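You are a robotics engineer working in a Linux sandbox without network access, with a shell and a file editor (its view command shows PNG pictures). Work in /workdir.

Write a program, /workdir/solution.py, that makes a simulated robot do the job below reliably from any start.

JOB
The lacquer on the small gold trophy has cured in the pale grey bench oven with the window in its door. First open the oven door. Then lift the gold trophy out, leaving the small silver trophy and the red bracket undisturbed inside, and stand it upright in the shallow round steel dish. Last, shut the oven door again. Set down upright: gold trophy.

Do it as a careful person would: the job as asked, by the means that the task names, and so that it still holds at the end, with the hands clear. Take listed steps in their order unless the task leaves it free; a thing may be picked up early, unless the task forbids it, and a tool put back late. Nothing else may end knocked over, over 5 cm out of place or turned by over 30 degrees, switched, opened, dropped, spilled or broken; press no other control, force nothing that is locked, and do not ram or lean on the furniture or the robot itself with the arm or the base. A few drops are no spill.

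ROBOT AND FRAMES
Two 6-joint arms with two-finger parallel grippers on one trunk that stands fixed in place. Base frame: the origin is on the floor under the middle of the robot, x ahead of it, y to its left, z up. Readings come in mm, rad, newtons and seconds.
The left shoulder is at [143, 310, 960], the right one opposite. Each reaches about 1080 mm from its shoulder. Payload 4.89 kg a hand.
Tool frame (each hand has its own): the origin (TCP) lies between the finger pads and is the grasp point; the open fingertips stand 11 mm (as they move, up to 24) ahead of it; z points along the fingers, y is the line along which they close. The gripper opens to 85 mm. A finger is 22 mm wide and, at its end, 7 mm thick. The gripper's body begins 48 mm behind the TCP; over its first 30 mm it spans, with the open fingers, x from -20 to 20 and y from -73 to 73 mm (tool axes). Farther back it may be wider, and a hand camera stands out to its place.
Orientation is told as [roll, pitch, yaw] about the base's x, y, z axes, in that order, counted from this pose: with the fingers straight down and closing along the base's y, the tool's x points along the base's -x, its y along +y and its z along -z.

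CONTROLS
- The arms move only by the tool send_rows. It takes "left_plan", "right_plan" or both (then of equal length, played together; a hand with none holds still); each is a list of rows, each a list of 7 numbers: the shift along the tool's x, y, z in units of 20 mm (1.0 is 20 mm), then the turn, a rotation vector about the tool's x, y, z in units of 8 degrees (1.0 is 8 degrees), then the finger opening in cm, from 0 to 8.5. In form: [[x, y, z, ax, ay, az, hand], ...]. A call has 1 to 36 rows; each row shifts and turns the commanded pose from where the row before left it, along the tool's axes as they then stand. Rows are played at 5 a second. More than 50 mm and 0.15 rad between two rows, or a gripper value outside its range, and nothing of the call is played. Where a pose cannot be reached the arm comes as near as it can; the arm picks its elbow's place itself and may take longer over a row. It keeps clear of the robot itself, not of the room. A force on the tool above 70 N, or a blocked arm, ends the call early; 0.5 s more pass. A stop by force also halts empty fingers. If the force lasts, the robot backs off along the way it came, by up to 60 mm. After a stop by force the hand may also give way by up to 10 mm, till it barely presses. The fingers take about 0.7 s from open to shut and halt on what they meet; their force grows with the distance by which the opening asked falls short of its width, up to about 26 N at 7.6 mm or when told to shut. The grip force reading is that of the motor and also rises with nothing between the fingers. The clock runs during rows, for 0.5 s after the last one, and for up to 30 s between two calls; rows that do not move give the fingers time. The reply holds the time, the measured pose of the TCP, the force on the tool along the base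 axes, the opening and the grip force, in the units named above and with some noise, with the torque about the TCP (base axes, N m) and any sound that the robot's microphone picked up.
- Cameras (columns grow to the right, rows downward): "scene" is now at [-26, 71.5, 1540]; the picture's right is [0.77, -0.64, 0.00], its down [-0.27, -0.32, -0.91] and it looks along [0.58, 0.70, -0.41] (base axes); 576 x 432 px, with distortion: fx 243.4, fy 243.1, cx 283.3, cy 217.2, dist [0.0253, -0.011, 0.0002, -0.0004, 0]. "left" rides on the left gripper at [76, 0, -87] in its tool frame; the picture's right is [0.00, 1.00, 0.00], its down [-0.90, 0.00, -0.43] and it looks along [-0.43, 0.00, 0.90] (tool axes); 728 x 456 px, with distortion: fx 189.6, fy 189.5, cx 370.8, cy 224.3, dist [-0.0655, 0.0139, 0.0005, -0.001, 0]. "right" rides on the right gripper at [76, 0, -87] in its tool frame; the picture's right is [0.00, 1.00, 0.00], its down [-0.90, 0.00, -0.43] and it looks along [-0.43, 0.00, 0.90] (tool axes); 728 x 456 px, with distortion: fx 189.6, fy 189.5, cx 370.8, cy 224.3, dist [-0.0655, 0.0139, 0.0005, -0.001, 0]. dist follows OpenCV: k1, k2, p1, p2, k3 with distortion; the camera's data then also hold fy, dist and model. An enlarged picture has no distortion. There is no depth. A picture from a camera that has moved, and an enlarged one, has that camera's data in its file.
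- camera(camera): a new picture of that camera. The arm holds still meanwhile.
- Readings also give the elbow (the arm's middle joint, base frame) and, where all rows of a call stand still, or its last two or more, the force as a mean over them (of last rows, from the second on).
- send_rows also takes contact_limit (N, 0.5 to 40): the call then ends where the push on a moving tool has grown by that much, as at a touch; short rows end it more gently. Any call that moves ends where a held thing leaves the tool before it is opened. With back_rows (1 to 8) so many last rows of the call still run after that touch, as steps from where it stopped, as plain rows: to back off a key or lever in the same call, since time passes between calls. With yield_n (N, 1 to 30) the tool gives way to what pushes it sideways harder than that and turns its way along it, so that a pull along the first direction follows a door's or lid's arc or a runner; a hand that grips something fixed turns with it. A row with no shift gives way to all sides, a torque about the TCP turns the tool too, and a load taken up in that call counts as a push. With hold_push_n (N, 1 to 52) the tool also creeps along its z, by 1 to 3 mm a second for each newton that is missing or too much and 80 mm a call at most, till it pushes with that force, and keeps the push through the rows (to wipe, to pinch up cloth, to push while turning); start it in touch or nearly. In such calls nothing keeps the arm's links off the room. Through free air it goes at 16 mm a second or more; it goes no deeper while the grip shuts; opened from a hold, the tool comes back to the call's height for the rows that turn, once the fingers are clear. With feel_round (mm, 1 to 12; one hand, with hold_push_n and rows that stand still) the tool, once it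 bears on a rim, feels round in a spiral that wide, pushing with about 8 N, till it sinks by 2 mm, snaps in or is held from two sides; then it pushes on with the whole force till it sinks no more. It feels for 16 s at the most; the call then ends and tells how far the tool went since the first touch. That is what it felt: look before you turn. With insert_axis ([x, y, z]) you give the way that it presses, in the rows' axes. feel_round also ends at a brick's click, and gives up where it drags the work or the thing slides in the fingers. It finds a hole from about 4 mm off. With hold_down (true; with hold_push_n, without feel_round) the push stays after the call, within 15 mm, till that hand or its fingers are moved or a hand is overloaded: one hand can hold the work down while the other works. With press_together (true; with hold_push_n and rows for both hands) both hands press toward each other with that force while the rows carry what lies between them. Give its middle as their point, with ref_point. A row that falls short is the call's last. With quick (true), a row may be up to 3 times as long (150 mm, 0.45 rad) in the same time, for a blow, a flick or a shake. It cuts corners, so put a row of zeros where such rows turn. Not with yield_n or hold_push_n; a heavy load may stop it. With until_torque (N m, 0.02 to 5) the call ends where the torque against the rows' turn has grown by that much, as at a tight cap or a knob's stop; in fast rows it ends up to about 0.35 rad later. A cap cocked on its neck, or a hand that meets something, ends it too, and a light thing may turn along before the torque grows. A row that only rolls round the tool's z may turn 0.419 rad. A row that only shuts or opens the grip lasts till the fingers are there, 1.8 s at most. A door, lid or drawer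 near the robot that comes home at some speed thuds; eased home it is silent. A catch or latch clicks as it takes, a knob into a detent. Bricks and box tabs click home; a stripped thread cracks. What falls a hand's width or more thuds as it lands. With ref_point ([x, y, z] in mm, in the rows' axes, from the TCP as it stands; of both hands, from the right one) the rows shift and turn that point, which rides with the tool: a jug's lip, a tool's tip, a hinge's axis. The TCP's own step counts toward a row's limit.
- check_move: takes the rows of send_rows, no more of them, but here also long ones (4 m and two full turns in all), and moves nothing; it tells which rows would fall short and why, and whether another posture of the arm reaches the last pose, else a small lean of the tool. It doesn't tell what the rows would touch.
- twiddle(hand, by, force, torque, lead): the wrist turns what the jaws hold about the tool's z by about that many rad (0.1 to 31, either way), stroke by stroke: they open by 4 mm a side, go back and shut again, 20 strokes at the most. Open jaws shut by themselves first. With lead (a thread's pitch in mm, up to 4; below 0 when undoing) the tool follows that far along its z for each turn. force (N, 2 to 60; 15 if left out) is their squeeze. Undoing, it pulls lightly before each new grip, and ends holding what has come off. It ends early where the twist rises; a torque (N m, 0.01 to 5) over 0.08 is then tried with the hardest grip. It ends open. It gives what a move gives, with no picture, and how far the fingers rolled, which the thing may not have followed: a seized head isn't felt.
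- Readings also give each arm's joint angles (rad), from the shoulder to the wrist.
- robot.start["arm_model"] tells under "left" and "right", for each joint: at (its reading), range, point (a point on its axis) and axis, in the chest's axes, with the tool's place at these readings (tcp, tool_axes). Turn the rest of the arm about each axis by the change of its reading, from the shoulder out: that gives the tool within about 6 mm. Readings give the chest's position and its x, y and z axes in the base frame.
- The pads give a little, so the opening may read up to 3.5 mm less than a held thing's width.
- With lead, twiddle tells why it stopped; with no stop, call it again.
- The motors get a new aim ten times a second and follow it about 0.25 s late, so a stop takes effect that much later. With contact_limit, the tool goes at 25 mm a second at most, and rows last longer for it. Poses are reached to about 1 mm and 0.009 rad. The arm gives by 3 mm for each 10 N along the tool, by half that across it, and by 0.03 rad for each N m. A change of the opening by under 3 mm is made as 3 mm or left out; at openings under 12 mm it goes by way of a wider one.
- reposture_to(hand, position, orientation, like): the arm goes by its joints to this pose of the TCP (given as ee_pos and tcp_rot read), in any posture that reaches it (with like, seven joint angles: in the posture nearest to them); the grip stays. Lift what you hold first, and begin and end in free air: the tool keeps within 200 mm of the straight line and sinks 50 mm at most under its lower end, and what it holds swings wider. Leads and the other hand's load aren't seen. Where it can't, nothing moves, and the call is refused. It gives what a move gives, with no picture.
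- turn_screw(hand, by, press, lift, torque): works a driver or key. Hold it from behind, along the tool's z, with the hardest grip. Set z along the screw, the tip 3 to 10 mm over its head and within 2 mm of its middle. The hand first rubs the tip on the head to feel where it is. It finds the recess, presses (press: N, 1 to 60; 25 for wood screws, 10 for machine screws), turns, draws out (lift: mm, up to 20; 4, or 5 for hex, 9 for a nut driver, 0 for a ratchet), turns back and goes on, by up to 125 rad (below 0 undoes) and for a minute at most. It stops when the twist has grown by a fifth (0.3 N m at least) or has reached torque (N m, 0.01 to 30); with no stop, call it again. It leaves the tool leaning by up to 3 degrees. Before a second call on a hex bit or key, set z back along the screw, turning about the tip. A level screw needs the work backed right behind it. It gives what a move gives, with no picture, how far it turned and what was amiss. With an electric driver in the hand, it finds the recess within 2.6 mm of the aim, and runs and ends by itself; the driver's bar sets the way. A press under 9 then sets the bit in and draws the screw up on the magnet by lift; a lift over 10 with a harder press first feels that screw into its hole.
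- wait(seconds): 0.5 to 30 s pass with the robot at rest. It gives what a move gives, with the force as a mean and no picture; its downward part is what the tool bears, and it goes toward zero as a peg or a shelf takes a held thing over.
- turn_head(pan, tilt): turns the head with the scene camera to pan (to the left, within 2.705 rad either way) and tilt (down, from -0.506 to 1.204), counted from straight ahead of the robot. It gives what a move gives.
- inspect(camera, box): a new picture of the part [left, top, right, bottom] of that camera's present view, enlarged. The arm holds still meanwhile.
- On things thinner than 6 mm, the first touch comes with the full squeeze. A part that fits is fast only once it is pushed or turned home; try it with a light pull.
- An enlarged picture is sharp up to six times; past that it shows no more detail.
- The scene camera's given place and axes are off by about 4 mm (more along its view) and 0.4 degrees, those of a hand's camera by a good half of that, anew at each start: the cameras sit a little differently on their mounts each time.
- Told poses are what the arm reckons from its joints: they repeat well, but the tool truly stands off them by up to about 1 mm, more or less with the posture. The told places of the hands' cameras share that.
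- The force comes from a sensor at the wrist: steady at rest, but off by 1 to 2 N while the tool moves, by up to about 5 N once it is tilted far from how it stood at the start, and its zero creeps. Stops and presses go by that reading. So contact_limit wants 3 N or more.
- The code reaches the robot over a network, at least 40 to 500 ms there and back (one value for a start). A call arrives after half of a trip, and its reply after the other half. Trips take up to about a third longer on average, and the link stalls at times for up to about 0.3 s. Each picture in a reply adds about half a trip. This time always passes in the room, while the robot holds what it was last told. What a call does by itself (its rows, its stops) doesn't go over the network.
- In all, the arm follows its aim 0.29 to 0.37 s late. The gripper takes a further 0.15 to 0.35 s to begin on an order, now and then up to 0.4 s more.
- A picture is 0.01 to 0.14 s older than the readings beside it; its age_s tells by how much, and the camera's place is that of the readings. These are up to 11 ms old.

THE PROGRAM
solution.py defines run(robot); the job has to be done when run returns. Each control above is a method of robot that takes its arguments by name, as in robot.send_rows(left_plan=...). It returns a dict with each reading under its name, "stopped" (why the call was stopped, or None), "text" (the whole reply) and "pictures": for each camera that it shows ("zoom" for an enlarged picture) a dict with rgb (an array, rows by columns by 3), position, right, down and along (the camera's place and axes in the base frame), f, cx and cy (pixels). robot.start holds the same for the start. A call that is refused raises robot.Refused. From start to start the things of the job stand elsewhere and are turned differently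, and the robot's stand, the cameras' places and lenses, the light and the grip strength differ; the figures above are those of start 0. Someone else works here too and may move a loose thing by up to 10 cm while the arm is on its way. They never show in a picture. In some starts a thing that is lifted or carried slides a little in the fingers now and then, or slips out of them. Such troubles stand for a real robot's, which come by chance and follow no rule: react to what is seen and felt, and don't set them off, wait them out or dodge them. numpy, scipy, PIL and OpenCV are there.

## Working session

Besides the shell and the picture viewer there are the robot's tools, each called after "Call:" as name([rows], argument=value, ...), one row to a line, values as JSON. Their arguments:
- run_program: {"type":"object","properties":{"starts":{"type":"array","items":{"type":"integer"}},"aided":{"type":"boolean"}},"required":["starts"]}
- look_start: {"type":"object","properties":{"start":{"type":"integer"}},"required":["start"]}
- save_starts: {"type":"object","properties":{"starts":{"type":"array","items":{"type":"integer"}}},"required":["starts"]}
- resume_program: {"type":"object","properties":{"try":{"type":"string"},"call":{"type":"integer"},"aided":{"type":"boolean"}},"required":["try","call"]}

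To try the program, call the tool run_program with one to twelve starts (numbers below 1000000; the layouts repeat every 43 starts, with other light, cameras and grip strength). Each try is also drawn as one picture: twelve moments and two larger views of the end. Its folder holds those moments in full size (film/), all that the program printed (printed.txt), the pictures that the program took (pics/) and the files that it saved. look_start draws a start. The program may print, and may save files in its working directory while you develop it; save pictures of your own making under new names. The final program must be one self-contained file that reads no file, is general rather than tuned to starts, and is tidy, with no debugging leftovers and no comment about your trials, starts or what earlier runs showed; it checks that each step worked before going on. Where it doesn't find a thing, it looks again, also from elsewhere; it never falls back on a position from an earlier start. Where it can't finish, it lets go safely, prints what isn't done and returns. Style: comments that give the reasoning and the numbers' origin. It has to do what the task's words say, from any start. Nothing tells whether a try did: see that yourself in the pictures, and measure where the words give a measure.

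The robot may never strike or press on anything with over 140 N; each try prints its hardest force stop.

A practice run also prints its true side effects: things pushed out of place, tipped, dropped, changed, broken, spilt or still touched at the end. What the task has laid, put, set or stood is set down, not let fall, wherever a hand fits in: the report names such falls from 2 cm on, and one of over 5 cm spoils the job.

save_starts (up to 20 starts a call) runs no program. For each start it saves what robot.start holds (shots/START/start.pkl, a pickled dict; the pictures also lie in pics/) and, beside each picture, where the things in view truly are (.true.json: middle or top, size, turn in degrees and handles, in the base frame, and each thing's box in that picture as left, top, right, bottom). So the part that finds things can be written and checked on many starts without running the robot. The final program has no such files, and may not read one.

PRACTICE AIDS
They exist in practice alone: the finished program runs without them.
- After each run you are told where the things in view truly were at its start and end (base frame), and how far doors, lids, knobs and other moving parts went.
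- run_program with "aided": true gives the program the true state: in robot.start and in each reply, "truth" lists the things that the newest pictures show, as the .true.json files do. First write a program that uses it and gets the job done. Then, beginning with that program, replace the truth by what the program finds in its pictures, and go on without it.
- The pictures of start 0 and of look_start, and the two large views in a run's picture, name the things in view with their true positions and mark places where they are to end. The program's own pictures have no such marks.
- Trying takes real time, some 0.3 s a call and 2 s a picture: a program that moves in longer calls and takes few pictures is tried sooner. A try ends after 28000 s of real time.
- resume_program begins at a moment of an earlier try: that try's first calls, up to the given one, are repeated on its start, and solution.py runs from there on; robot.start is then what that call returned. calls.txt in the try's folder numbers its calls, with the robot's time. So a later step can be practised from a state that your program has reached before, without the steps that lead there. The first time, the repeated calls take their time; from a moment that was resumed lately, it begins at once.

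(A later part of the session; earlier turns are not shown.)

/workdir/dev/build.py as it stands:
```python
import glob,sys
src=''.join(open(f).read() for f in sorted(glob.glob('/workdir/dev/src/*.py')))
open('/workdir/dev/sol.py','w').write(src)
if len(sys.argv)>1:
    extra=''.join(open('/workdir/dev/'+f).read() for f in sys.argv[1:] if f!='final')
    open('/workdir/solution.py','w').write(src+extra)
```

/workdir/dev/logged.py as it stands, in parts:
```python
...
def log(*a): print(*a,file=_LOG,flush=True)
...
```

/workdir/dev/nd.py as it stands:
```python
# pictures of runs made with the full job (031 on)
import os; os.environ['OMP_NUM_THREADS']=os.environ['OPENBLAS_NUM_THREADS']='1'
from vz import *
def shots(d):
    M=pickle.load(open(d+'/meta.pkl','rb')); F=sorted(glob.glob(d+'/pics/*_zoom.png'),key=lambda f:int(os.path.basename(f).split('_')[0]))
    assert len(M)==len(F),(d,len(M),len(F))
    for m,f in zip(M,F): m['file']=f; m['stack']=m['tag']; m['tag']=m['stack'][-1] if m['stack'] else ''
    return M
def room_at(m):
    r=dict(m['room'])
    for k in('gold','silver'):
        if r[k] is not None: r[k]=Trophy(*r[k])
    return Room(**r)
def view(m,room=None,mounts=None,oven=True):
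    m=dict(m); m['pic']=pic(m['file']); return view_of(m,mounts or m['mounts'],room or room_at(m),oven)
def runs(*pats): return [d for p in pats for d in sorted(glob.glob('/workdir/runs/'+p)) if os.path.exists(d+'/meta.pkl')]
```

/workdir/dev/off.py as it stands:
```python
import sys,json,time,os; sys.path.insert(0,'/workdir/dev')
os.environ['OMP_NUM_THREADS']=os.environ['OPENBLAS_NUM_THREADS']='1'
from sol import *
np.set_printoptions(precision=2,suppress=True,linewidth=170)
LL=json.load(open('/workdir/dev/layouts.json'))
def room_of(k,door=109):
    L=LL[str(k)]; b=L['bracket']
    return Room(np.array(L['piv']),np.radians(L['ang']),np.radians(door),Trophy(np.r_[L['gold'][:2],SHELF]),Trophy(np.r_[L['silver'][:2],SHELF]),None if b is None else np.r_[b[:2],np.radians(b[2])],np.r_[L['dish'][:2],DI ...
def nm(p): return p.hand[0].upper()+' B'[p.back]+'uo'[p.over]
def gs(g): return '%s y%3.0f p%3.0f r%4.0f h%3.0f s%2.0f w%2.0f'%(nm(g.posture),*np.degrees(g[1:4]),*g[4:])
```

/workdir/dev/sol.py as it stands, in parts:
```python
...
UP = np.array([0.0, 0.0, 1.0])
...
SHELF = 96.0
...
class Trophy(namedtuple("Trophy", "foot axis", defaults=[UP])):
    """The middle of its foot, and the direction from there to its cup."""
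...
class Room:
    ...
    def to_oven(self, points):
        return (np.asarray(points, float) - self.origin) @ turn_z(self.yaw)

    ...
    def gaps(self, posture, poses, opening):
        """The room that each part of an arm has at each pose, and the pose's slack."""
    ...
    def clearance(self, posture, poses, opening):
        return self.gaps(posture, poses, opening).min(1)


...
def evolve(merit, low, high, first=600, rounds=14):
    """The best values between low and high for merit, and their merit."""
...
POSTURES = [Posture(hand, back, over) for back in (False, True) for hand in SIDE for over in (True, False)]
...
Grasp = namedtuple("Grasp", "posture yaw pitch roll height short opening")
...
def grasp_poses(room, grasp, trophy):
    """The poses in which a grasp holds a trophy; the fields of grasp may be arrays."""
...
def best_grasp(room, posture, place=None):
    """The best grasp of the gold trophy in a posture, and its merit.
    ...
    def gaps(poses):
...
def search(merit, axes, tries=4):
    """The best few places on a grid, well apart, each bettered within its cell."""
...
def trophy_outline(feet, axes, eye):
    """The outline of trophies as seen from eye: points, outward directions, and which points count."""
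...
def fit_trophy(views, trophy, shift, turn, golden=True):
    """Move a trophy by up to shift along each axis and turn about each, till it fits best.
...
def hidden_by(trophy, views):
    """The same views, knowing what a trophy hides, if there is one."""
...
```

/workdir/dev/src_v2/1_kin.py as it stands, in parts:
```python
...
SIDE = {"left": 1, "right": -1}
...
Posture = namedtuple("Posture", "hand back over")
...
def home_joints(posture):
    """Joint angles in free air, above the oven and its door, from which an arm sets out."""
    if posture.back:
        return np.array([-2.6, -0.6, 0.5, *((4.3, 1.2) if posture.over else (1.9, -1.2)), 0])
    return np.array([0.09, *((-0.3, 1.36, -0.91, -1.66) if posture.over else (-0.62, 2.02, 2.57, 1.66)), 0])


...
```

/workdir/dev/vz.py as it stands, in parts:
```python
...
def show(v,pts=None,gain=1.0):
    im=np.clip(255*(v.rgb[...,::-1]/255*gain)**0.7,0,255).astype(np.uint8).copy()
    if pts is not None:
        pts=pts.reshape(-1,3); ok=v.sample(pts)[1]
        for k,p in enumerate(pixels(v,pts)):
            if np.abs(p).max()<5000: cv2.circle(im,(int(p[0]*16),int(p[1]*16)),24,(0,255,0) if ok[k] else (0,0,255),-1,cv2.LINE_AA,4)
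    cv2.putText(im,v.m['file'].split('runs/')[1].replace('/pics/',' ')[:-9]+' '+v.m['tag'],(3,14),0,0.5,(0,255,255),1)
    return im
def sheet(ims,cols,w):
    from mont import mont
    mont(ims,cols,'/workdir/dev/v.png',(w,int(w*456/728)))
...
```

```bash
cd /workdir/dev; cat src/1_kin.py; cat > t2.py <<'E'
from off import *
for k in range(43):
    R=room_of(k); R.parked={h:home_joints(Posture(h,False,False)) for h in SIDE}
    b=[]
    for p in POSTURES:
        g,w=best_grasp(R,p); b.append((w,g))
    w,g=max(b,key=lambda x:x[0])
    G=R.gaps(g.posture,grasp_poses(R,g,R.gold),g.opening)[0]; i=np.argsort(G)[:4]
    print(k,R.origin[:2],'%.0f'%np.degrees(R.yaw),'g',R.gold.foot[:2],'s',R.silver.foot[:2],'b',R.bracket,gs(g),'%.1f'%w,i,G[i].round(1),flush=True)
E
ulimit -v 1400000; time python3 t2.py
```

```text
"""Open the bench oven, stand the gold trophy in the steel dish, shut the oven.

The oven is narrow and its back lies near the end of the arms' reach, so no
fixed way of reaching in will do.  The program therefore

  * finds the oven and the loose things by fitting their outlines to pictures,
  * checks every move of the whole arm against a model of the place,
  * searches both arms and all their postures for the grasp with the most room,
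  * and looks and feels after each step whether it did what it should.

Units are mm and rad.  The oven's frame has its origin on the bench under the
door's hinge, x into the oven, y to the left and z up.
"""
import copy
import warnings
from collections import namedtuple
from contextlib import suppress
from dataclasses import dataclass, field, replace
from functools import partial
from itertools import islice

import cv2
import numpy as np
from scipy import sparse
from scipy.sparse.linalg import spsolve
from scipy.spatial import cKDTree
from scipy.spatial.transform import Rotation

UP = np.array([0.0, 0.0, 1.0])
RANDOM = np.random.default_rng(0)


class Trouble(Exception):
    """A step could not be done; the text tells why."""


def dot(a, b):
    return (a * b).sum(-1)


def unit(vectors):
    return vectors / (np.linalg.norm(vectors, axis=-1, keepdims=True) + 1e-9)


def wrap(angle, middle=0.0):
    return (angle - middle + np.pi) % (2 * np.pi) - np.pi + middle


def turn_z(angle):
    c, s = np.cos(angle), np.sin(angle)
    return np.array([[c, -s, 0.0], [s, c, 0.0], [0.0, 0.0, 1.0]])


def leaning(heading, tilt):
    """The direction that leans from the upright by tilt, toward heading."""
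    heading, tilt = np.broadcast_arrays(heading, tilt)
    return np.stack([np.sin(tilt) * np.cos(heading), np.sin(tilt) * np.sin(heading), np.cos(tilt)], -1)


def grid(*axes):
    return np.stack(np.meshgrid(*axes, indexing="ij"), -1).reshape(-1, len(axes)).astype(float)


def box_corners(low, high):
    return grid(*zip(low, high))


def ring(radius, z, count):
    angles = np.arange(count) * 2 * np.pi / count
    return np.c_[radius * np.cos(angles), radius * np.sin(angles), np.full(count, float(z))]


# ---------------------------------------------------------------------------
# Kinematics.  Lengths and ranges are those of robot.start["arm_model"].
# ---------------------------------------------------------------------------

SIDE = {"left": 1, "right": -1}
OTHER = {"left": "right", "right": "left"}
UPPER_ARM, FOREARM, WRIST_1, WRIST_2, WRIST_3 = 425.0, 392.0, 127.0, 100.0, 242.0
WRIST_OFFSET = 134.0  # the wrist passes the first joint's axis at this distance
JOINT_RANGE = np.array([[-2.967, 2.967], [-1.658, 1.955], [0.035, 2.862],
                        [-1.152, 4.765], [-2.967, 2.967], [-3.054, 3.054]])
FULL_REACH = 816.5  # upper arm and forearm with the elbow at its end
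FULL_FOLD = 2.5  # with the elbow bent further, the wrist can meet the upper arm
TOOL_DOWN = np.diag([-1.0, 1.0, -1.0])  # the tool's axes at orientation [0, 0, 0]

# back: the arm leans backward over its shoulder, which puts its bulky first
# wrist joint on the other side of the hand.  over: the wrist stands above a
# level hand, not below it.
Posture = namedtuple("Posture", "hand back over")


def arm_base(hand):
    return np.array([60.0, 420.0 * SIDE[hand], 960.0])


def home_joints(posture):
    """Joint angles in free air, above the oven and its door, from which an arm sets out."""
    if posture.back:
        return np.array([-2.6, -0.6, 0.5, *((4.3, 1.2) if posture.over else (1.9, -1.2)), 0])
    return np.array([0.09, *((-0.3, 1.36, -0.91, -1.66) if posture.over else (-0.62, 2.02, 2.57, 1.66)), 0])


def tool_axes(posture, poses):
    """The tool's axes for poses [x, y, z, yaw, pitch, roll].

    The fingers point along yaw and downward by pitch.  At roll 0 the camera is
    on the side of the wrist, which is the middle of the last joint's range.
    """
    yaw, pitch = poses[..., 3], poses[..., 4]
    roll = poses[..., 5:6] + (0.0 if posture.over else np.pi)
    cy, sy, cp, sp = np.cos(yaw), np.sin(yaw), np.cos(pitch), np.sin(pitch)
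    ahead = np.stack([cy * cp, sy * cp, -sp], -1)
    top = np.stack([cy * sp, sy * sp, cp], -1)
    right = np.stack([sy, -cy, 0 * sy], -1)
    cr, sr = np.cos(roll), np.sin(roll)
    return np.stack([cr * top + sr * right, cr * right - sr * top, ahead], -1)


def axes_from_orientation(orientation):
    return Rotation.from_euler("xyz", orientation).as_matrix() @ TOOL_DOWN


def orientation_from_axes(axes):
    with warnings.catch_warnings():  # a level tool is in gimbal lock; any solution will do
        warnings.simplefilter("ignore")
        return Rotation.from_matrix(axes @ TOOL_DOWN).as_euler("xyz")


# shoulder, elbow, wrist1, wrist2: joint centres.  out: the axis of the arm's
# parallel joints, from wrist2 toward wrist1.  neck: from wrist2 toward the tool.
Links = namedtuple("Links", "shoulder elbow wrist1 wrist2 out neck")


def forward(hand, joints):
    """The tool's position and axes, and the links, for six joint angles."""
    side, (q0, q1, q2, q3, q4, q5) = SIDE[hand], joints
    ahead, left, _ = turn_z(-side * q0).T
    out, base = side * left, arm_base(hand)
    elbow = base + (WRIST_1 - WRIST_OFFSET) * out + UPPER_ARM * (np.sin(q1) * ahead + np.cos(q1) * UP)
    wrist1 = elbow + FOREARM * (np.sin(q1 + q2) * ahead + np.cos(q1 + q2) * UP)
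    neck = np.cos(q1 + q2 - q3) * ahead - np.sin(q1 + q2 - q3) * UP
    z = -out * np.cos(q4) - np.cross(neck, left) * np.sin(q4)
    x = Rotation.from_rotvec(-side * z * q5).apply(-neck)
    links = Links(base, elbow, wrist1, wrist1 - WRIST_1 * out, out, neck)
    return links.wrist2 + WRIST_2 * neck + WRIST_3 * z, np.c_[x, np.cross(z, x), z], links


def inverse(posture, poses):
    """Joint angles and links for many poses, and their slack in mm.

    The slack is negative where a pose is out of reach, beyond a joint's range
    or so near a singularity that the joints would have to race.
    """
    side, base = SIDE[posture.hand], arm_base(posture.hand)
    x, _, z = np.moveaxis(tool_axes(posture, poses * [1, 1, 1, 1, 1, 0]), -1, 0)
    wrist3 = poses[:, :3] - WRIST_3 * z - base
    radius = np.hypot(wrist3[:, 0], wrist3[:, 1])
    skew = np.arcsin(np.minimum(WRIST_OFFSET / radius, 1))
    heading = wrap(np.arctan2(wrist3[:, 1], wrist3[:, 0]) + side * (np.pi - skew if posture.back else skew))
    ahead = np.c_[np.cos(heading), np.sin(heading), 0 * heading]
    left = np.c_[-ahead[:, 1], ahead[:, 0], 0 * heading]
    out = side * left
    q4 = np.arccos(np.clip(-dot(z, out), -0.9999, 0.9999)) * (1 if posture.over == posture.back else -1)
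    neck = np.cross(z, left) / np.sin(q4)[:, None]
    wrist2 = wrist3 - WRIST_2 * neck
    reach = np.hypot(dot(wrist2, ahead), wrist2[:, 2])
    q2 = np.arccos(np.clip((reach ** 2 - UPPER_ARM ** 2 - FOREARM ** 2) / (2 * UPPER_ARM * FOREARM), -1, 1))
    q1 = (np.arctan2(dot(wrist2, ahead), wrist2[:, 2])
          - np.arctan2(FOREARM * np.sin(q2), UPPER_ARM + FOREARM * np.cos(q2)))
    # Counted from home: what lies beyond the gap in this joint's range cannot be reached from there.
    q3 = wrap(q1 + q2 - np.arctan2(-neck[:, 2], dot(neck, ahead)), home_joints(posture)[3])
    q5 = np.arctan2(side * dot(np.cross(neck, x), z), -dot(neck, x)) - side * poses[:, 5]
    joints = np.c_[-side * heading, q1, q2, q3, q4, q5]

    # These limits are known exactly, so little slack is worth much room: 1 mm of
    # reach as much as 5 mm.  The reach also stands for the stretched elbow's range.
    spare = np.minimum(joints - JOINT_RANGE[:, 0], JOINT_RANGE[:, 1] - joints)
    spare[:, 2] = FULL_FOLD - q2
    slack = np.c_[5 * (FULL_REACH - reach), radius - WRIST_OFFSET - 10,
                  300 * spare, 200 * (np.abs(np.sin(q4)) - 0.15)]
    elbow = (base + (WRIST_1 - WRIST_OFFSET) * out
             + UPPER_ARM * (np.sin(q1)[:, None] * ahead + np.cos(q1)[:, None] * UP))
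    return joints, Links(base, elbow, base + wrist2 + WRIST_1 * out, base + wrist2, out, neck), slack


def poses_of(posture, positions, axes, near=(0.0, 1.2)):
    """The inverse of tool_axes, for many poses.

    A hand may tip on past straight down, so there are two pairs of yaw and pitch
    to choose from; the one closer to near is taken.  The roll is the one that
    the last joint's range allows.
    """
    x, _, ahead = np.moveaxis(axes, -1, 0)
    yaw, pitch = np.arctan2(ahead[:, 1], ahead[:, 0]), -np.arcsin(np.clip(ahead[:, 2], -1, 1))
    pairs = np.array([np.c_[wrap(yaw, near[0]), pitch], np.c_[wrap(yaw + np.pi, near[0]), np.pi - pitch]])
    poses = np.c_[positions, pairs[np.abs(pairs - near).sum(-1).argmin(0), range(len(x))], np.zeros(len(x))]
    top, right, _ = np.moveaxis(tool_axes(posture, poses), -1, 0)
    poses[:, 5] = wrap(np.arctan2(dot(x, right), dot(x, top)), SIDE[posture.hand] * inverse(posture, poses)[0][:, 5])
    return poses


0 [419. 716.] 45 g [ 141. -168.] s [ 204. -232.] b [187.   -74.    -0.02] L u y 14 p 18 r   0 h 75 s 1 w85 -1.3 [6 7 2 3] [21.3 21.3 21.6 21.6]
1 [803. 210.] 0 g [  81. -230.] s [ 218. -280.] b [196.   -80.    -1.05] R o y  5 p  7 r  -0 h 75 s-4 w85 -1.3 [ 4  5 38 39] [21.6 21.6 21.6 21.6]
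2 [753. 260.] 0 g [237. -63.] s [ 110. -255.] b [ 98.   -85.     2.79] RBu y 34 p 18 r-175 h 27 s31 w62 -25.1 [ 41 145  45  61] [0.8 0.8 0.9 1.4]
3 [853. 260.] 0 g [ 74. -86.] s [  69. -165.] b [ 169.   -275.     -2.65] R o y 11 p -9 r  -0 h 60 s13 w53 -4.7 [ 0  1 23 22] [5.6 5.7 5.9 5.9]
4 [803. 210.] 0 g [180. -93.] s [  64. -129.] b [ 238.  -211.     2.2] RBu y 47 p 13 r   2 h103 s 5 w61 -4.9 [42 76 69 32] [5.5 5.5 5.8 7.2]
5 [853. 260.] 0 g [ 88. -93.] s [ 168. -239.] b [  84.   -225.     -0.14] RBu y 49 p 26 r  -0 h 75 s 4 w85 -1.3 [7 6 3 2] [21.3 21.3 21.4 21.4]
6 [853. 260.] 0 g [184. -81.] s [ 176. -203.] b [ 257.   -242.      0.96] L u y 35 p 14 r 179 h 54 s18 w75 -6.5 [28 98 97 26] [4.8 4.9 5.5 5.5]
7 [753. 160.] 0 g [  66. -210.] s [203. -97.] b [112.   -97.    -3.04] R u y  8 p  8 r   0 h 76 s-4 w85 -1.3 [ 6  7 38 39] [21.6 21.6 21.6 21.6]
8 [753. 210.] 0 g [ 76. -53.] s [  81. -141.] b [ 185.   -172.      2.29] RBo y 56 p 19 r 175 h102 s21 w52 -9.9 [17  0  2  1] [3.8 4.  4.2 4.5]
9 [853. 260.] 0 g [ 136. -102.] s [ 255. -181.] b [ 103.   -191.      2.65] L u y 30 p 11 r   2 h 88 s 6 w82 -1.5 [ 2 49 98 97] [18.5 18.5 18.6 18.9]
10 [753. 210.] 0 g [ 230. -295.] s [ 133. -259.] b [ 153.   -151.      0.65] RBu y-41 p 11 r  -1 h108 s17 w60 -12.9 [69 41 50 39] [1.9 2.  2.2 2.2]
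11 [853. 160.] 0 g [ 107. -142.] s [ 183. -262.] b [ 242.   -173.     -0.05] R o y 12 p  6 r   0 h 75 s-4 w85 -1.3 [ 5  4 39 38] [21.6 21.6 21.8 21.8]
12 [703. 210.] 0 g [ 79. -64.] s [ 171. -291.] b [ 123.   -155.     -0.19] RBo y 58 p 21 r 176 h 76 s13 w63 -3.6 [2 3 7 0] [ 8.9  9.2  9.8 10.3]
13 [853. 460.] 0 g [ 167. -237.] s [  83. -161.] b [222.   -86.     1.92] L u y -8 p 21 r   3 h 97 s 2 w83 -2.7 [28 66 98 42] [10.5 10.5 11.8 12.4]
14 [753. 260.] 0 g [ 204. -138.] s [ 144. -290.] b [ 122.   -152.      1.33] RBu y -6 p 24 r   1 h 63 s10 w83 -2.1 [ 49  67 145  48] [15.4 15.4 16.  16.7]
15 [753. 160.] 0 g [253. -71.] s [ 103. -245.] b [ 222.   -281.      2.36] RBu y 27 p 14 r   1 h 96 s 9 w53 -5.1 [22  6  7 69] [4.1 4.1 4.3 4.3]
16 [803. 160.] 0 g [ 68. -53.] s [ 140. -245.] b [ 228.   -138.     -0.07] RBo y 71 p -3 r  -0 h 95 s15 w82 -4.0 [101  69 106   3] [ 8.7  8.8 10.4 10.5]
17 [753. 360.] 0 g [ 139. -182.] s [ 240. -255.] b [ 194.   -108.     -0.12] L o y 10 p -0 r   0 h 76 s-4 w85 -1.3 [5 4 9 8] [21.5 21.5 22.  22. ]
18 [803. 110.] 0 g [ 119. -302.] s [  81. -121.] b [ 186.   -182.     -1.62] RBu y-56 p  9 r-181 h 69 s17 w56 -5.2 [ 0 76  1 98] [6.3 6.6 6.7 6.8]
19 [803. 160.] 0 g [ 224. -252.] s [ 111. -172.] b [ 96.   -76.     0.87] RBo y -4 p-10 r   0 h 86 s-4 w67 -2.1 [64 33  9  8] [12.  12.1 12.2 12.2]
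20 [803. 210.] 0 g [ 254. -158.] s [ 235. -277.] b [136.   -97.    -1.31] RBu y 24 p 17 r-176 h 46 s21 w66 -6.1 [145   1 152  24] [12.3 12.4 12.6 12.9]
21 [853. 260.] 0 g [ 235. -255.] s [ 110. -193.] b [ 85.   -72.     1.64] RBu y 10 p 19 r 163 h 25 s31 w40 -99.6 [ 34 145  32  67] [-8.8 -8.2 -4.8 -4. ]
22 [803. 160.] 0 g [ 243. -156.] s [ 175. -288.] b [ 146.   -135.      2.79] RBu y 16 p 13 r  -1 h 93 s 2 w78 -1.6 [  7 148  48   6] [16.7 16.7 17.  17. ]
23 [753. 210.] 0 g [ 221. -154.] s [ 161. -243.] b None RBu y-11 p 22 r   0 h 68 s 3 w63 -2.3 [ 6  7 98 27] [11.1 11.2 11.2 11.2]
24 [803. 210.] 0 g [ 229. -216.] s [ 234. -291.] b [ 123.   -266.      1.55] RBu y -9 p 21 r   0 h 66 s 8 w65 -2.3 [7 6 2 3] [11.7 11.8 12.1 12.1]
25 [803. 210.] 0 g [ 207. -244.] s [ 111. -228.] b [ 118.   -137.      2.76] L u y  6 p 18 r   4 h102 s16 w63 -8.2 [ 67 145  38  48] [3.1 3.1 3.1 3.6]
26 [1070.   76.] -45 g [162. -59.] s [ 178. -294.] b [ 226.   -207.      0.96] RBo y 61 p-23 r 180 h 25 s31 w50 -726.3 [145  64  65  66] [-93.  -76.7 -69.7 -59.8]
27 [803. 160.] 0 g [ 68. -81.] s [ 216. -234.] b [ 127.   -244.     -1.17] RBo y 62 p  5 r   0 h 74 s 5 w85 -1.3 [1 0 5 4] [20.9 20.9 21.6 21.6]
28 [753. 160.] 0 g [ 229. -124.] s [ 135. -144.] b [ 212.   -219.      3.12] R u y -7 p 15 r  -3 h106 s 9 w64 -8.4 [67 39 68 49] [3.1 3.1 3.3 3.4]
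29 [803. 210.] 0 g [188. -96.] s [ 171. -255.] b [  89.   -107.      3.05] RBu y 37 p 15 r   1 h 87 s 1 w80 -1.5 [ 6 68  7 48] [18.1 18.3 18.4 18.4]
30 [803. 260.] 0 g [ 211. -232.] s [  92. -203.] b [249.   -92.     1.97] L u y 15 p 16 r   1 h 99 s12 w85 -4.2 [67 33 42 35] [6.5 6.5 6.6 7.1]
31 [803. 260.] 0 g [ 80. -98.] s [ 209. -244.] b [206.   -89.    -1.22] RBo y 47 p  5 r   0 h 75 s-4 w85 -1.3 [ 5  4 50 39] [21.6 21.6 21.7 21.8]
32 [753. 210.] 0 g [ 86. -81.] s [  78. -155.] b [ 141.   -217.     -0.12] R u y 20 p 29 r  -6 h101 s14 w58 -6.1 [22 17 45 13] [5.3 5.3 5.5 5.5]
33 [803. 160.] 0 g [ 198. -301.] s [ 110. -137.] b [208.   -64.     0.12] RBu y-46 p 13 r   0 h 99 s20 w56 -7.4 [ 3 65  2  1] [4.4 4.5 5.8 6.2]
34 [853. 160.] 0 g [ 110. -167.] s [ 179. -269.] b [ 203.   -156.      2.13] R o y  9 p  6 r  -0 h 75 s-4 w85 -1.3 [ 4  5 38 39] [21.6 21.6 21.8 21.8]
35 [803. 260.] 0 g [  85. -142.] s [ 229. -250.] b [ 137.   -283.      2.83] R u y -3 p  7 r  -0 h 75 s-4 w85 -1.3 [ 7  6 39 38] [21.6 21.6 21.7 21.7]
36 [803. 210.] 0 g [ 247. -303.] s [ 151. -290.] b [ 153.   -116.      0.21] RBu y-24 p 14 r -10 h100 s31 w40 -24.7 [21  0 39  2] [1.  1.  1.1 1.5]
37 [753. 160.] 0 g [  88. -154.] s [ 89. -68.] b [ 170.   -196.      1.78] R u y 42 p 10 r   0 h 75 s-3 w85 -1.3 [ 6  7 38 39] [21.6 21.6 21.9 21.9]
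38 [753. 210.] 0 g [ 226. -248.] s [  76. -305.] b [212.   -94.    -0.16] RBo y-16 p -7 r   0 h 88 s 5 w85 -1.4 [ 1  0 46 47] [20.  20.  20.1 20.2]
39 [703. 210.] 0 g [ 120. -155.] s [ 224. -253.] b [ 239.   -128.      2.48] R u y -9 p 12 r  -0 h 75 s-3 w85 -1.3 [ 7  6 39 38] [21.6 21.6 21.7 21.7]
40 [853. 260.] 0 g [ 139. -117.] s [  77. -188.] b [ 69.   -82.    -1.52] L u y 26 p 24 r  -1 h100 s-0 w72 -3.8 [39 65 41 98] [6.4 6.4 6.5 6.8]
41 [753. 210.] 0 g [ 106. -187.] s [ 230. -284.] b [ 94.  -84.   -1.4] R o y  9 p  5 r   0 h 76 s-4 w85 -1.3 [ 5  4 19 39] [21.6 21.6 21.7 21.8]
42 [753. 260.] 0 g [ 215. -158.] s [ 101. -141.] b [ 231.   -272.      1.34] L u y 23 p 15 r   3 h101 s 9 w85 -4.3 [98 68 42 28] [6.6 6.8 6.9 7.9]
real	3m5.587s
user	2m58.349s
sys	0m6.599s
```

```bash
cd /workdir/dev; cat > t3.py <<'E'
from off import *
for k in (21,2,36):
    R=room_of(k); R.parked={h:home_joints(Posture(h,False,False)) for h in SIDE}; Em=replace(R,gold=None)
    for p in POSTURES:
        if p.back and p.hand=='left': continue
        def merit(v):
            g=Grasp(p,*v.T[:6]); P=grasp_poses(R,g,R.gold)
            c=np.minimum(R.clearance(p,P,g.opening),Em.clearance(p,P,34))
            return -g.short+10*np.minimum(c-1,0)-np.abs(g.roll-np.pi*np.round(g.roll/np.pi))*5
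        f=[evolve(merit,[-1.35,-.45,r-0.6,8,0,34],[1.35,.8,r+0.6,110,70,85],1500,25) for r in (0,np.pi,-np.pi) for _ in range(2)]
        v,w=max(f,key=lambda x:x[1]); g=Grasp(p,*v); G=R.gaps(p,grasp_poses(R,g,R.gold),g.opening)[0]; i=np.argsort(G)[:5]
        if g.short<55: print(k,gs(g),'%.1f'%w,i,G[i].round(1),flush=True)
E
ulimit -v 1400000; time python3 t3.py; sed -n '/^OPTION/,$p' ../runs/034_start2/log.txt | grep -v -e look -e fit_ -e find_path | cut -c1-170 | sed -n 1,32p; grep -e OPTION -e PLAN -e TROUBLE ../runs/045_start36/log.txt ../runs/045_start79/log.txt | cut -c1-170
```

```text
21 L u y -8 p 15 r   1 h 96 s41 w49 -40.9 [145  97  57  98  96] [1.3 1.5 1.6 2.  2.5]
21 RBo y  7 p-20 r -34 h109 s47 w38 -69.4 [ 34  33  66   3 145] [-1.  -0.8 -0.8 -0.   0.2]
21 RBu y  5 p 18 r  33 h 50 s42 w58 -44.6 [ 35 145   2  32  28] [1.4 1.8 4.2 4.5 4.6]
2 L o y 41 p -9 r   3 h 88 s37 w65 -37.4 [89 67 90 91 66] [1.1 1.3 1.8 2.5 4.3]
2 R u y 16 p 16 r -15 h 66 s52 w35 -52.9 [ 97 145  34  98  30] [1.  1.1 1.6 2.9 3.4]
2 RBo y 33 p-16 r  -6 h110 s47 w59 -47.1 [ 45  67 145  61  43] [1.  1.  2.1 3.9 4.7]
2 RBu y 34 p 18 r-177 h 29 s31 w53 -31.4 [145  41  45  61  43] [1.  1.  1.8 2.  2.6]
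36 RBu y-23 p 13 r  -6 h103 s32 w40 -32.6 [21 23  0  1 39] [1.  1.2 1.8 2.3 2.5]
OPTION L o y 41 p -7 r  10 h 75 s28 w74
OPTION RBu y 35 p 18 r-176 h 31 s31 w62
    plan_fetch PLAN RBu y 35 p 18 r-176 h 31 s31 w62 [  60. -290.   96.] 35.9s
  #40 139s r repo n0  [-280.5 -529.   805.4] F [2.7, -4.3, 1.7] w 85.0  
  #41 141s r repo n0  [-353.2 -535.  1032.7] F [3.2, -5.0, 1.6] w 85.0  
  #42 142s r repo n0  [-212.1 -616.3  887.6] F [3.7, -4.4, 2.0] w 85.0  
  #43 144s r repo n0  [-218.6 -741.9  831.1] F [3.7, -5.5, 2.1] w 85.0  
  #44 147s r repo n0  [-318.7 -950.1  906.8] F [3.8, -6.4, 2.0] w 85.0  
  #45 148s r repo n0  [ -648.3 -1151.8   917.5] F [-1.2, -0.8, -0.3] w 85.0  
  #46 150s r repo n0  [-1016.2  -998.9   769.7] F [-1.3, 2.6, -0.3] w 85.0  
  #47 153s r repo n0  [-590.  -810.4 1108.7] F [2.6, -5.5, 2.0] w 85.0  
  #48 156s r repo n0  [-129.8 -598.5  797.8] F [2.8, -3.9, 2.0] w 85.0  
> pick_up
  #49 158s r send n3  [-130.  -598.4  797.8] F [2.4, -3.9, 1.7] w 61.9  
  #50 166s r send n29  [  -9.7 -188.8  172. ] F [-1.3, -1.0, -0.1] w 62.3  
>> check_gold
    spot_gold [102.3 -97.2  96. ] plain 0.00 0.5s
<< check_gold cpu 1s None gold [236.5 -63.5  96. ] true mid [237.9 -63.7 148.5]
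  #52 170s r send n7  [ 144.2 -176.   171.4] F [-0.3, -2.0, 0.4] w 61.9  
>> check_gold
    spot_gold [240.  -64.7  96. ] plain 0.09 0.5s
<< check_gold cpu 1s None gold [236.7 -63.4  96. ] true mid [237.9 -63.7 148.5]
  #54 176s r send n19  [ 206.7 -137.   145.8] F [1.1, -3.8, 1.6] w 62.3  
>> check_gold
<< check_gold cpu 0s None gold [237.8 -63.3  96. ] true mid [237.9 -63.7 148.5]
  #56 181s r send n12  [204.7 -93.4 152.1] F [4.0, -5.5, 2.2] w 61.9  
  #57 184s r send n9 cl9 [213.2 -80.8 136.9] F [4.7, -6.4, 2.6] w 61.9  
  #58 187s r send n3  [213.5 -79.9 136.1] F [4.3, -6.2, 3.3] w 28.7  
  #59 189s r send n4 cl9 [209.5 -84.1 146.4] F [4.3, -5.8, -0.7] w 28.7  
> put_down
>> carry
  #60 196s r send n24  [ 119.5 -149.8  163.7] F [0.4, -1.6, -1.7] w 27.3  
../runs/045_start36/log.txt:OPTION RBu y-23 p 13 r  -5 h103 s31 w40
../runs/045_start36/log.txt:OPTION RBu y-23 p 14 r  -6 h101 s31 w41
../runs/045_start36/log.txt:    plan_fetch PLAN RBu y-23 p 13 r  -5 h103 s31 w40 [  60. -270.   96.] 36.1s
../runs/045_start36/log.txt:< pick_up TROUBLE the fingers did not close on the gold trophy
../runs/045_start36/log.txt:    plan_fetch PLAN None None 22.5s
../runs/045_start79/log.txt:    plan_fetch PLAN None None 19.9s
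real	0m36.377s
user	0m35.041s
sys	0m1.320s
```

```bash
cd /workdir; sed -n '/^> pick_up/,$p' runs/045_start36/log.txt | grep -v -e look -e fit_ -e find_path | cut -c1-190 | sed -n 1,36p; ls dev/*.py | tr '\n' ' '; cat dev/mk_resume.py
```

```text
> pick_up
  #50 183s r send n3  [-177.7 -549.9  798.6] F [-3.0, 2.2, 0.3] w 40.4  
  #51 192s r send n26  [  -2.  -226.2  190.5] F [0.0, -1.5, -0.7] w 40.4  
>> check_others
>> check_gold
<< check_gold cpu 0s None gold [ 247.1 -303.3   96. ] true mid [ 247.5 -304.4  149. ]
  #54 200s r send n16  [ 179.  -177.7  202.3] F [-1.5, 1.6, -0.4] w 40.4  
>> check_gold
<< check_gold cpu 0s None gold [ 244.  -301.9   96. ] true mid [ 247.5 -304.4  149. ]
  #56 208s r send n20  [ 172.9 -256.1  225.6] F [-2.1, 2.2, -1.0] w 40.4  
>> check_gold
<< check_gold cpu 0s None gold [ 243.9 -301.8   96. ] true mid [ 247.5 -304.4  149. ]
  #58 216s r send n26  [ 202.  -276.5  217. ] F [-1.4, 1.7, -0.7] w 40.4  
  #59 219s r send n7 cl9 [ 216.3 -290.6  205.9] F [-0.7, 1.1, -0.4] w 40.4  
  #60 221s r send n3  [ 216.3 -290.4  206.4] F [-1.0, 1.2, 0.8] w 0.0  
  #61 223s r send n3  [ 216.4 -290.1  205.7] F [-1.0, 1.4, 0.0] w 40.0  
< pick_up TROUBLE the fingers did not close on the gold trophy
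> survey
  #62 230s r send n8 cl9 [ 208.  -282.5  211.4] F [-1.0, 1.3, -0.5] w 40.0  
  #63 238s r send n36  [ 176.7 -180.9  200.8] F [-2.2, 1.9, 0.5] w 40.0  
  #64 246s r send n36  [-151.2 -469.6  656. ] F [-1.4, 1.3, 0.3] w 40.0  
  #65 248s r send n6  [-177.4 -550.9  799.3] F [-2.5, 1.7, 0.5] w 40.0  
  #66 251s r repo n0  [-637.9 -763.4 1109.7] F [-2.8, 6.0, -4.2] w 40.0  
  #67 254s r repo n0  [-1063.7  -954.4   769.3] F [2.8, 0.8, -5.2] w 40.0  
  #68 256s r repo n0  [ -695.9 -1105.3   918.1] F [0.3, 2.2, -4.9] w 40.0  
  #69 258s r repo n0  [-366.8 -902.8  906.7] F [-3.2, 4.4, -1.2] w 40.0  
  #70 260s r repo n0  [-266.7 -693.9  831.2] F [-3.8, 2.5, 0.3] w 40.0  
  #71 262s r repo n0  [-261.  -567.6  888.9] F [-2.8, 3.3, 0.8] w 40.0  
  #72 264s r repo n0  [-402.3 -487.6 1033.3] F [-2.8, 4.0, -3.0] w 40.0  
  #73 266s r repo n0  [-329.9 -480.7  805.2] F [-3.0, 3.4, -0.2] w 40.0  
  #74 268s r repo n0  [-354.6 -482.8  471. ] F [-1.7, 2.3, 0.2] w 40.0  
  #75 273s l send n18  [-126.4 -244.1  234.4] F [1.5, 0.5, -0.9] w 30.0  
  #78 282s l send n31  [-208.   -39.   294.3] F [1.0, 0.2, -1.1] w 30.0  
  #81 286s l send n12  [-353.1   60.8  470.7] F [1.8, -0.3, -0.5] w 30.0  
  #82 291s r send n15  [ -90.6 -367.   272.5] F [-4.0, 2.4, 0.9] w 40.0  
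  #85 299s r send n31  [-155.3 -144.7  281.7] F [-2.6, 1.9, 1.1] w 40.0  
dev/aided.py dev/build.py dev/cam.py dev/chaos_drop.py dev/chaos_move.py dev/common.py dev/data.py dev/ed.py dev/final_v1.py dev/final_v2.py dev/g1.py dev/g10.py dev/g11.py dev/g12.py dev/g13.py dev/g14.py dev/g15.py dev/g2.py dev/g3.py dev/g4.py dev/g5.py dev/g6.py dev/g7.py dev/g8.py dev/g9.py dev/h1.py dev/h10.py dev/h11.py dev/h12.py dev/h13.py dev/h2.py dev/h3.py dev/h4.py dev/h5.py dev/h6.py dev/h7.py dev/h8.py dev/h9.py dev/keep_solution.py dev/kin.py dev/layouts.py dev/lib0.py dev/logged.py dev/m1.py dev/m2.py dev/m3.py dev/mk_resume.py dev/model0.py dev/mont.py dev/nd.py dev/off.py dev/ortho.py dev/ov.py dev/p1.py dev/p2.py dev/p3.py dev/p4.py dev/r1.py dev/r2.py dev/r3.py dev/r4.py dev/r5.py dev/r6.py dev/s1.py dev/s2.py dev/s3.py dev/s4.py dev/s5.py dev/s6.py dev/s7.py dev/s8.py dev/sheet.py dev/sol.py dev/sol_prev.py dev/study1.py dev/t1.py dev/t10.py dev/t11.py dev/t2.py dev/t3.py dev/t4.py dev/t5.py dev/t6.py dev/t7.py dev/t8.py dev/t9.py dev/tab.py dev/vis.py dev/vz.py dev/x1.py dev/x10.py dev/x11.py dev/x2.py dev/x3.py dev/x4.py dev/x5.py dev/x6.py dev/x7.py dev/x8.py dev/x9.py """usage: mk_resume.py layout mode  -> solution.py that takes up the job in mid-run (practice only)"""
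import sys,json,subprocess
subprocess.run([sys.executable,'/workdir/dev/build.py','logged.py'])
L=json.load(open('/workdir/dev/layouts.json'))[sys.argv[1]]
open('/workdir/solution.py','a').write('''

_L=%r; _MODE=%r
class _Late(dict): pass
def run(robot):
    st=dict(robot.start); st['pictures']={c:robot.camera(camera=c)['pictures'][c] for c in ('scene','left','right')}
    class R:
        start=st; Refused=robot.Refused
        def __getattr__(s,n): return getattr(robot,n)
    job=Job(R()); r=job.room; b=_L['bracket']
    r.origin,r.yaw,r.door=np.array(_L['piv']),np.radians(_L['ang']),np.radians(109)
    r.silver=Trophy(np.r_[_L['silver'][:2],SHELF]); r.bracket=np.r_[b[:2],np.radians(b[2])]; r.dish=np.r_[_L['dish'][:2],DISH_FLOOR]
    for hand,arm in job.arms.items():
        arm.heading=(0,0.4)
        def err(p):
            return np.abs(inverse(p,poses_of(p,arm.position[None],arm.axes[None],arm.heading))[0][0]-arm.joints()).max()
        arm.posture=min([p for p in POSTURES if p.hand==hand],key=err); arm.opening=arm.width()
    arm=min(job.arms.values(),key=lambda a:a.position[2]); x,y,_=r.to_oven(arm.position)
    try:
        if _MODE=='slipped':
            arm.grip(0); r.gold=Trophy(np.array([x,y,0.]))
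        else:
            arm.opening=0.; r.gold=Trophy(np.r_[_L['gold'][:2],SHELF]); p=arm.pose()
            d=r.to_base(r.gold.foot+[0,0,8])-p[:3]; z=arm.axes[:,2]; s=d[:2]@z[:2]/(z[:2]@z[:2])
            arm.taken=arm.hold=Grasp(arm.posture,p[3]-r.yaw,p[4],p[5],s*z[2]-d[2],s,85.)
            log('HOLD',_gs(arm.hold))
            try:
                job.put_down(arm,Trophy(r.dish)); log('NO SLIP'); return
            except Trouble as t:
                q=robot.wait(seconds=1); q=robot.camera(camera='scene'); _truth(q); log('AFTER',_tt('gold'),r.to_oven(arm.position))
                if _MODE=='carry': return
        job.attempt('a',job.move_trophy); job.attempt('b',job.let_go,job.shut_door,job.park_both)
    except Exception:
        log(_tb.format_exc()); raise
'''%(L,sys.argv[2]))
```

```bash
cd /workdir; cat > dev/u1.py <<'E'
import re,glob,numpy as np
np.set_printoptions(precision=1,suppress=True,linewidth=170)
A=[];B=[]
for d in sorted(glob.glob('/workdir/runs/04[2-9]*')):
    try: L=open(d+'/log.txt').read().split('\n')
    except: continue
    seq=[];plan=''
    for l in L:
        if 'PLAN' in l: plan=l.split('PLAN')[1][:36]
        m=re.search(r'(survey|check_gold) cpu.*?gold \[([^\]]*)\] true mid \[([^\]]*)\]',l)
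        if m:
            e=np.array(m[2].split(),float)[:2]-np.array(m[3].split(),float)[:2]
            if m[1]=='survey': seq=[e]
            elif seq: seq.append(e)
        if l.startswith('> put_down') or 'did not close' in l:
            if len(seq)>=4:
                A.append(seq[0]);B.append(seq[-1])
                if max(np.linalg.norm(seq[-1]),np.linalg.norm(seq[0]))>2.2: print(d[-13:],plan,*seq)
            seq=[]
A,B=np.array(A),np.array(B); print(len(A),A.mean(0),A.std(0),B.mean(0),B.std(0))
E
python3 dev/u1.py
```

```text
s/044_start25  L u y  6 p 17 r  -0 h104 s19 w72 [  [1.8 2.9] [1.8 2.9] [1.8 2.9] [1.5 0.4]
s/045_start36  RBu y-23 p 13 r  -5 h103 s31 w40 [  [1.3 2.5] [-0.4  1.1] [-3.5  2.5] [-3.6  2.6]
s/048_start23  R u y-11 p 25 r-179 h 54 s 8 w66 [  [2.2 1.2] [2.3 1.1] [2.2 1. ] [1.9 0.7]
049_start1036  R u y  6 p 22 r  15 h 94 s20 w55 [  [0.3 1.1] [0.4 1. ] [0.4 1. ] [0.9 2.1]
23 [0.4 0.2] [0.9 1. ] [0.1 0.1] [1.1 0.9]
```

```bash
cd /workdir/dev; cat vz.py; cat > u2.py <<'E'
from nd import *
d='/workdir/runs/045_start36'; S=shots(d); M=[m for m in S if m['tag']=='check_gold'][:3]; ims=[]
for m in M:
    room=room_at(m); v=hidden_by(room.silver,[view(m,room)])[0]; t=room.to_oven(m['truth']['gold']['centre']); T=Trophy(np.r_[t[:2],SHELF])
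    print(T.foot,room.gold.foot,fit_trophy([v],T,(6,6,0),0),v.eye)
    im=show(v)
    for tr,c in((T,(0,255,0)),(Trophy(np.array([244,-301.9,96])),(0,0,255))):
        P,_,k=trophy_outline(tr.foot[None],UP[None],v.eye); q=(P[0][k[0]]-v.eye)@v.axes; px=v.told.centre+v.told.focal*q[:,:2]/q[:,2:]
        for p in px: cv2.circle(im,tuple(int(x) for x in p),2,c,-1)
    ims.append(im)
sheet(ims,2,700)
E
ulimit -v 1400000; python3 u2.py
```

```text
from data import *
from sol import *
import time
def undist(p):
    K=np.array([[p['f'],0,p['cx']],[0,p['fy'],p['cy']],[0,0,1]]); q=dict(p); q['rgb']=cv2.undistort(p['rgb'],K,np.array(p['dist'])); del q['dist']; return q
def view_of(m,mounts,room,oven=True):
    room.door=m['door']; v=View(m['camera'],m['pic'],mounts[m['camera']],room); v.m=m
    B=np.vstack([robot_balls(h,m['joints'][h],m['width'][h]) for h in SIDE]); B[:,:3]=room.to_oven(B[:,:3]); B[:,3]+=3 if m['camera']!='scene' else 10
    v=v.behind(B)
    if oven: v.mind_oven()
    return v
def finger_views(d,mounts,room):
    out=[]
    for h in SIDE:
        p=undist(pic(d+'/pics/000_%s.png'%h)); v=View(h,p,mounts[h],room)
        m=pickle.load(open(d+'/meta.pkl','rb')); z=[(a,f) for a,f in zip(m,sorted(glob.glob(d+'/pics/*_zoom.json'))) if a['camera']==h]
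        if not z: continue
        a,f=z[0]; j=json.load(open(f)); P0,A=a['tool'][h]; Rc=A.T@np.c_[j['right'],j['down'],j['along']]; t=A.T@(j['position']-P0)
        A=v.told.axes@Rc.T; out.append((v,v.told.position-A@t,A))
    return out
def pixels(v,P):
    L=(P-v.eye)@v.axes; return v.told.centre+v.told.focal*L[...,:2]/np.maximum(L[...,2:],1e-3)
def show(v,pts=None,gain=1.0):
    im=np.clip(255*(v.rgb[...,::-1]/255*gain)**0.7,0,255).astype(np.uint8).copy()
    if pts is not None:
        pts=pts.reshape(-1,3); ok=v.sample(pts)[1]
        for k,p in enumerate(pixels(v,pts)):
            if np.abs(p).max()<5000: cv2.circle(im,(int(p[0]*16),int(p[1]*16)),24,(0,255,0) if ok[k] else (0,0,255),-1,cv2.LINE_AA,4)
    cv2.putText(im,v.m['file'].split('runs/')[1].replace('/pics/',' ')[:-9]+' '+v.m['tag'],(3,14),0,0.5,(0,255,255),1)
    return im
def sheet(ims,cols,w):
    from mont import mont
    mont(ims,cols,'/workdir/dev/v.png',(w,int(w*456/728)))
def fitted(d):
    o,y,mounts=pickle.load(open('/workdir/dev/fits.pkl','rb'))[d]; return Room(o,y),mounts
def true_foot(room,t): return room.to_oven([*t['centre'][:2],t['foot_top_z'][0]])
if __name__=='__main__':
    ALL={}
    for d in RUNS:
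        M=looks(d,['shut']); m=dict(M[0]); m['pic']=undist(pic(sorted(glob.glob(d+'/pics/00[1-9]_scene.png'))[0]))
        mounts={c:np.zeros(6) for c in('scene','left','right')}; room=Room(np.zeros(3),0.); t=time.time()
        x=spot_oven(view_of(m,mounts,room,False)); T=Room(m['origin'],m['yaw']); room.origin,room.yaw=x[:3],x[3]
        err=lambda: '%s %5.2f'%(T.to_oven(room.to_base([0,-180,0]))-[0,-180,0],np.degrees(room.yaw-T.yaw))
        print(d[-2:],err(),'%.1fs'%(time.time()-t),end=' | '); FV=finger_views(d,mounts,room)
        V=[view_of(M[0],mounts,room)]; q=fit_oven(room,mounts,V,FV,(20,12,7,5)); print('%.2f'%q,end=' | ')
        V+=[view_of(m,mounts,room) for m in M[1:]]; q=fit_oven(room,mounts,V,FV,(14,9,6,4)); print(err(),'%.2f'%q,end=' | ')
        V+=[view_of(m,mounts,room) for m in looks(d,['front','inside'])]; q=fit_oven(room,mounts,V,FV,(9,6,4)); print(err(),'%.2f'%q); ALL[d]=(room.origin,room.yaw,mounts)
    pickle.dump(ALL,open('fits.pkl','wb'))
[ 247.53 -304.41   96.  ] [ 248.77 -301.88   96.  ] (Trophy(foot=array([ 243.69, -301.78,   96.  ]), axis=array([0., 0., 1.])), np.float64(0.542400272829192)) [ -64.62 -126.27  185.22]
[ 247.53 -304.41   96.  ] [ 247.07 -303.29   96.  ] (Trophy(foot=array([ 245.58, -303.15,   96.  ]), axis=array([0., 0., 1.])), np.float64(0.5192993230679456)) [  77.81 -178.32  142.96]
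[ 247.53 -304.41   96.  ] [ 244.04 -301.89   96.  ] (Trophy(foot=array([ 245.53, -302.57,   96.  ]), axis=array([0., 0., 1.])), np.float32(0.2428612)) [  78.21 -254.85  157.21]
```

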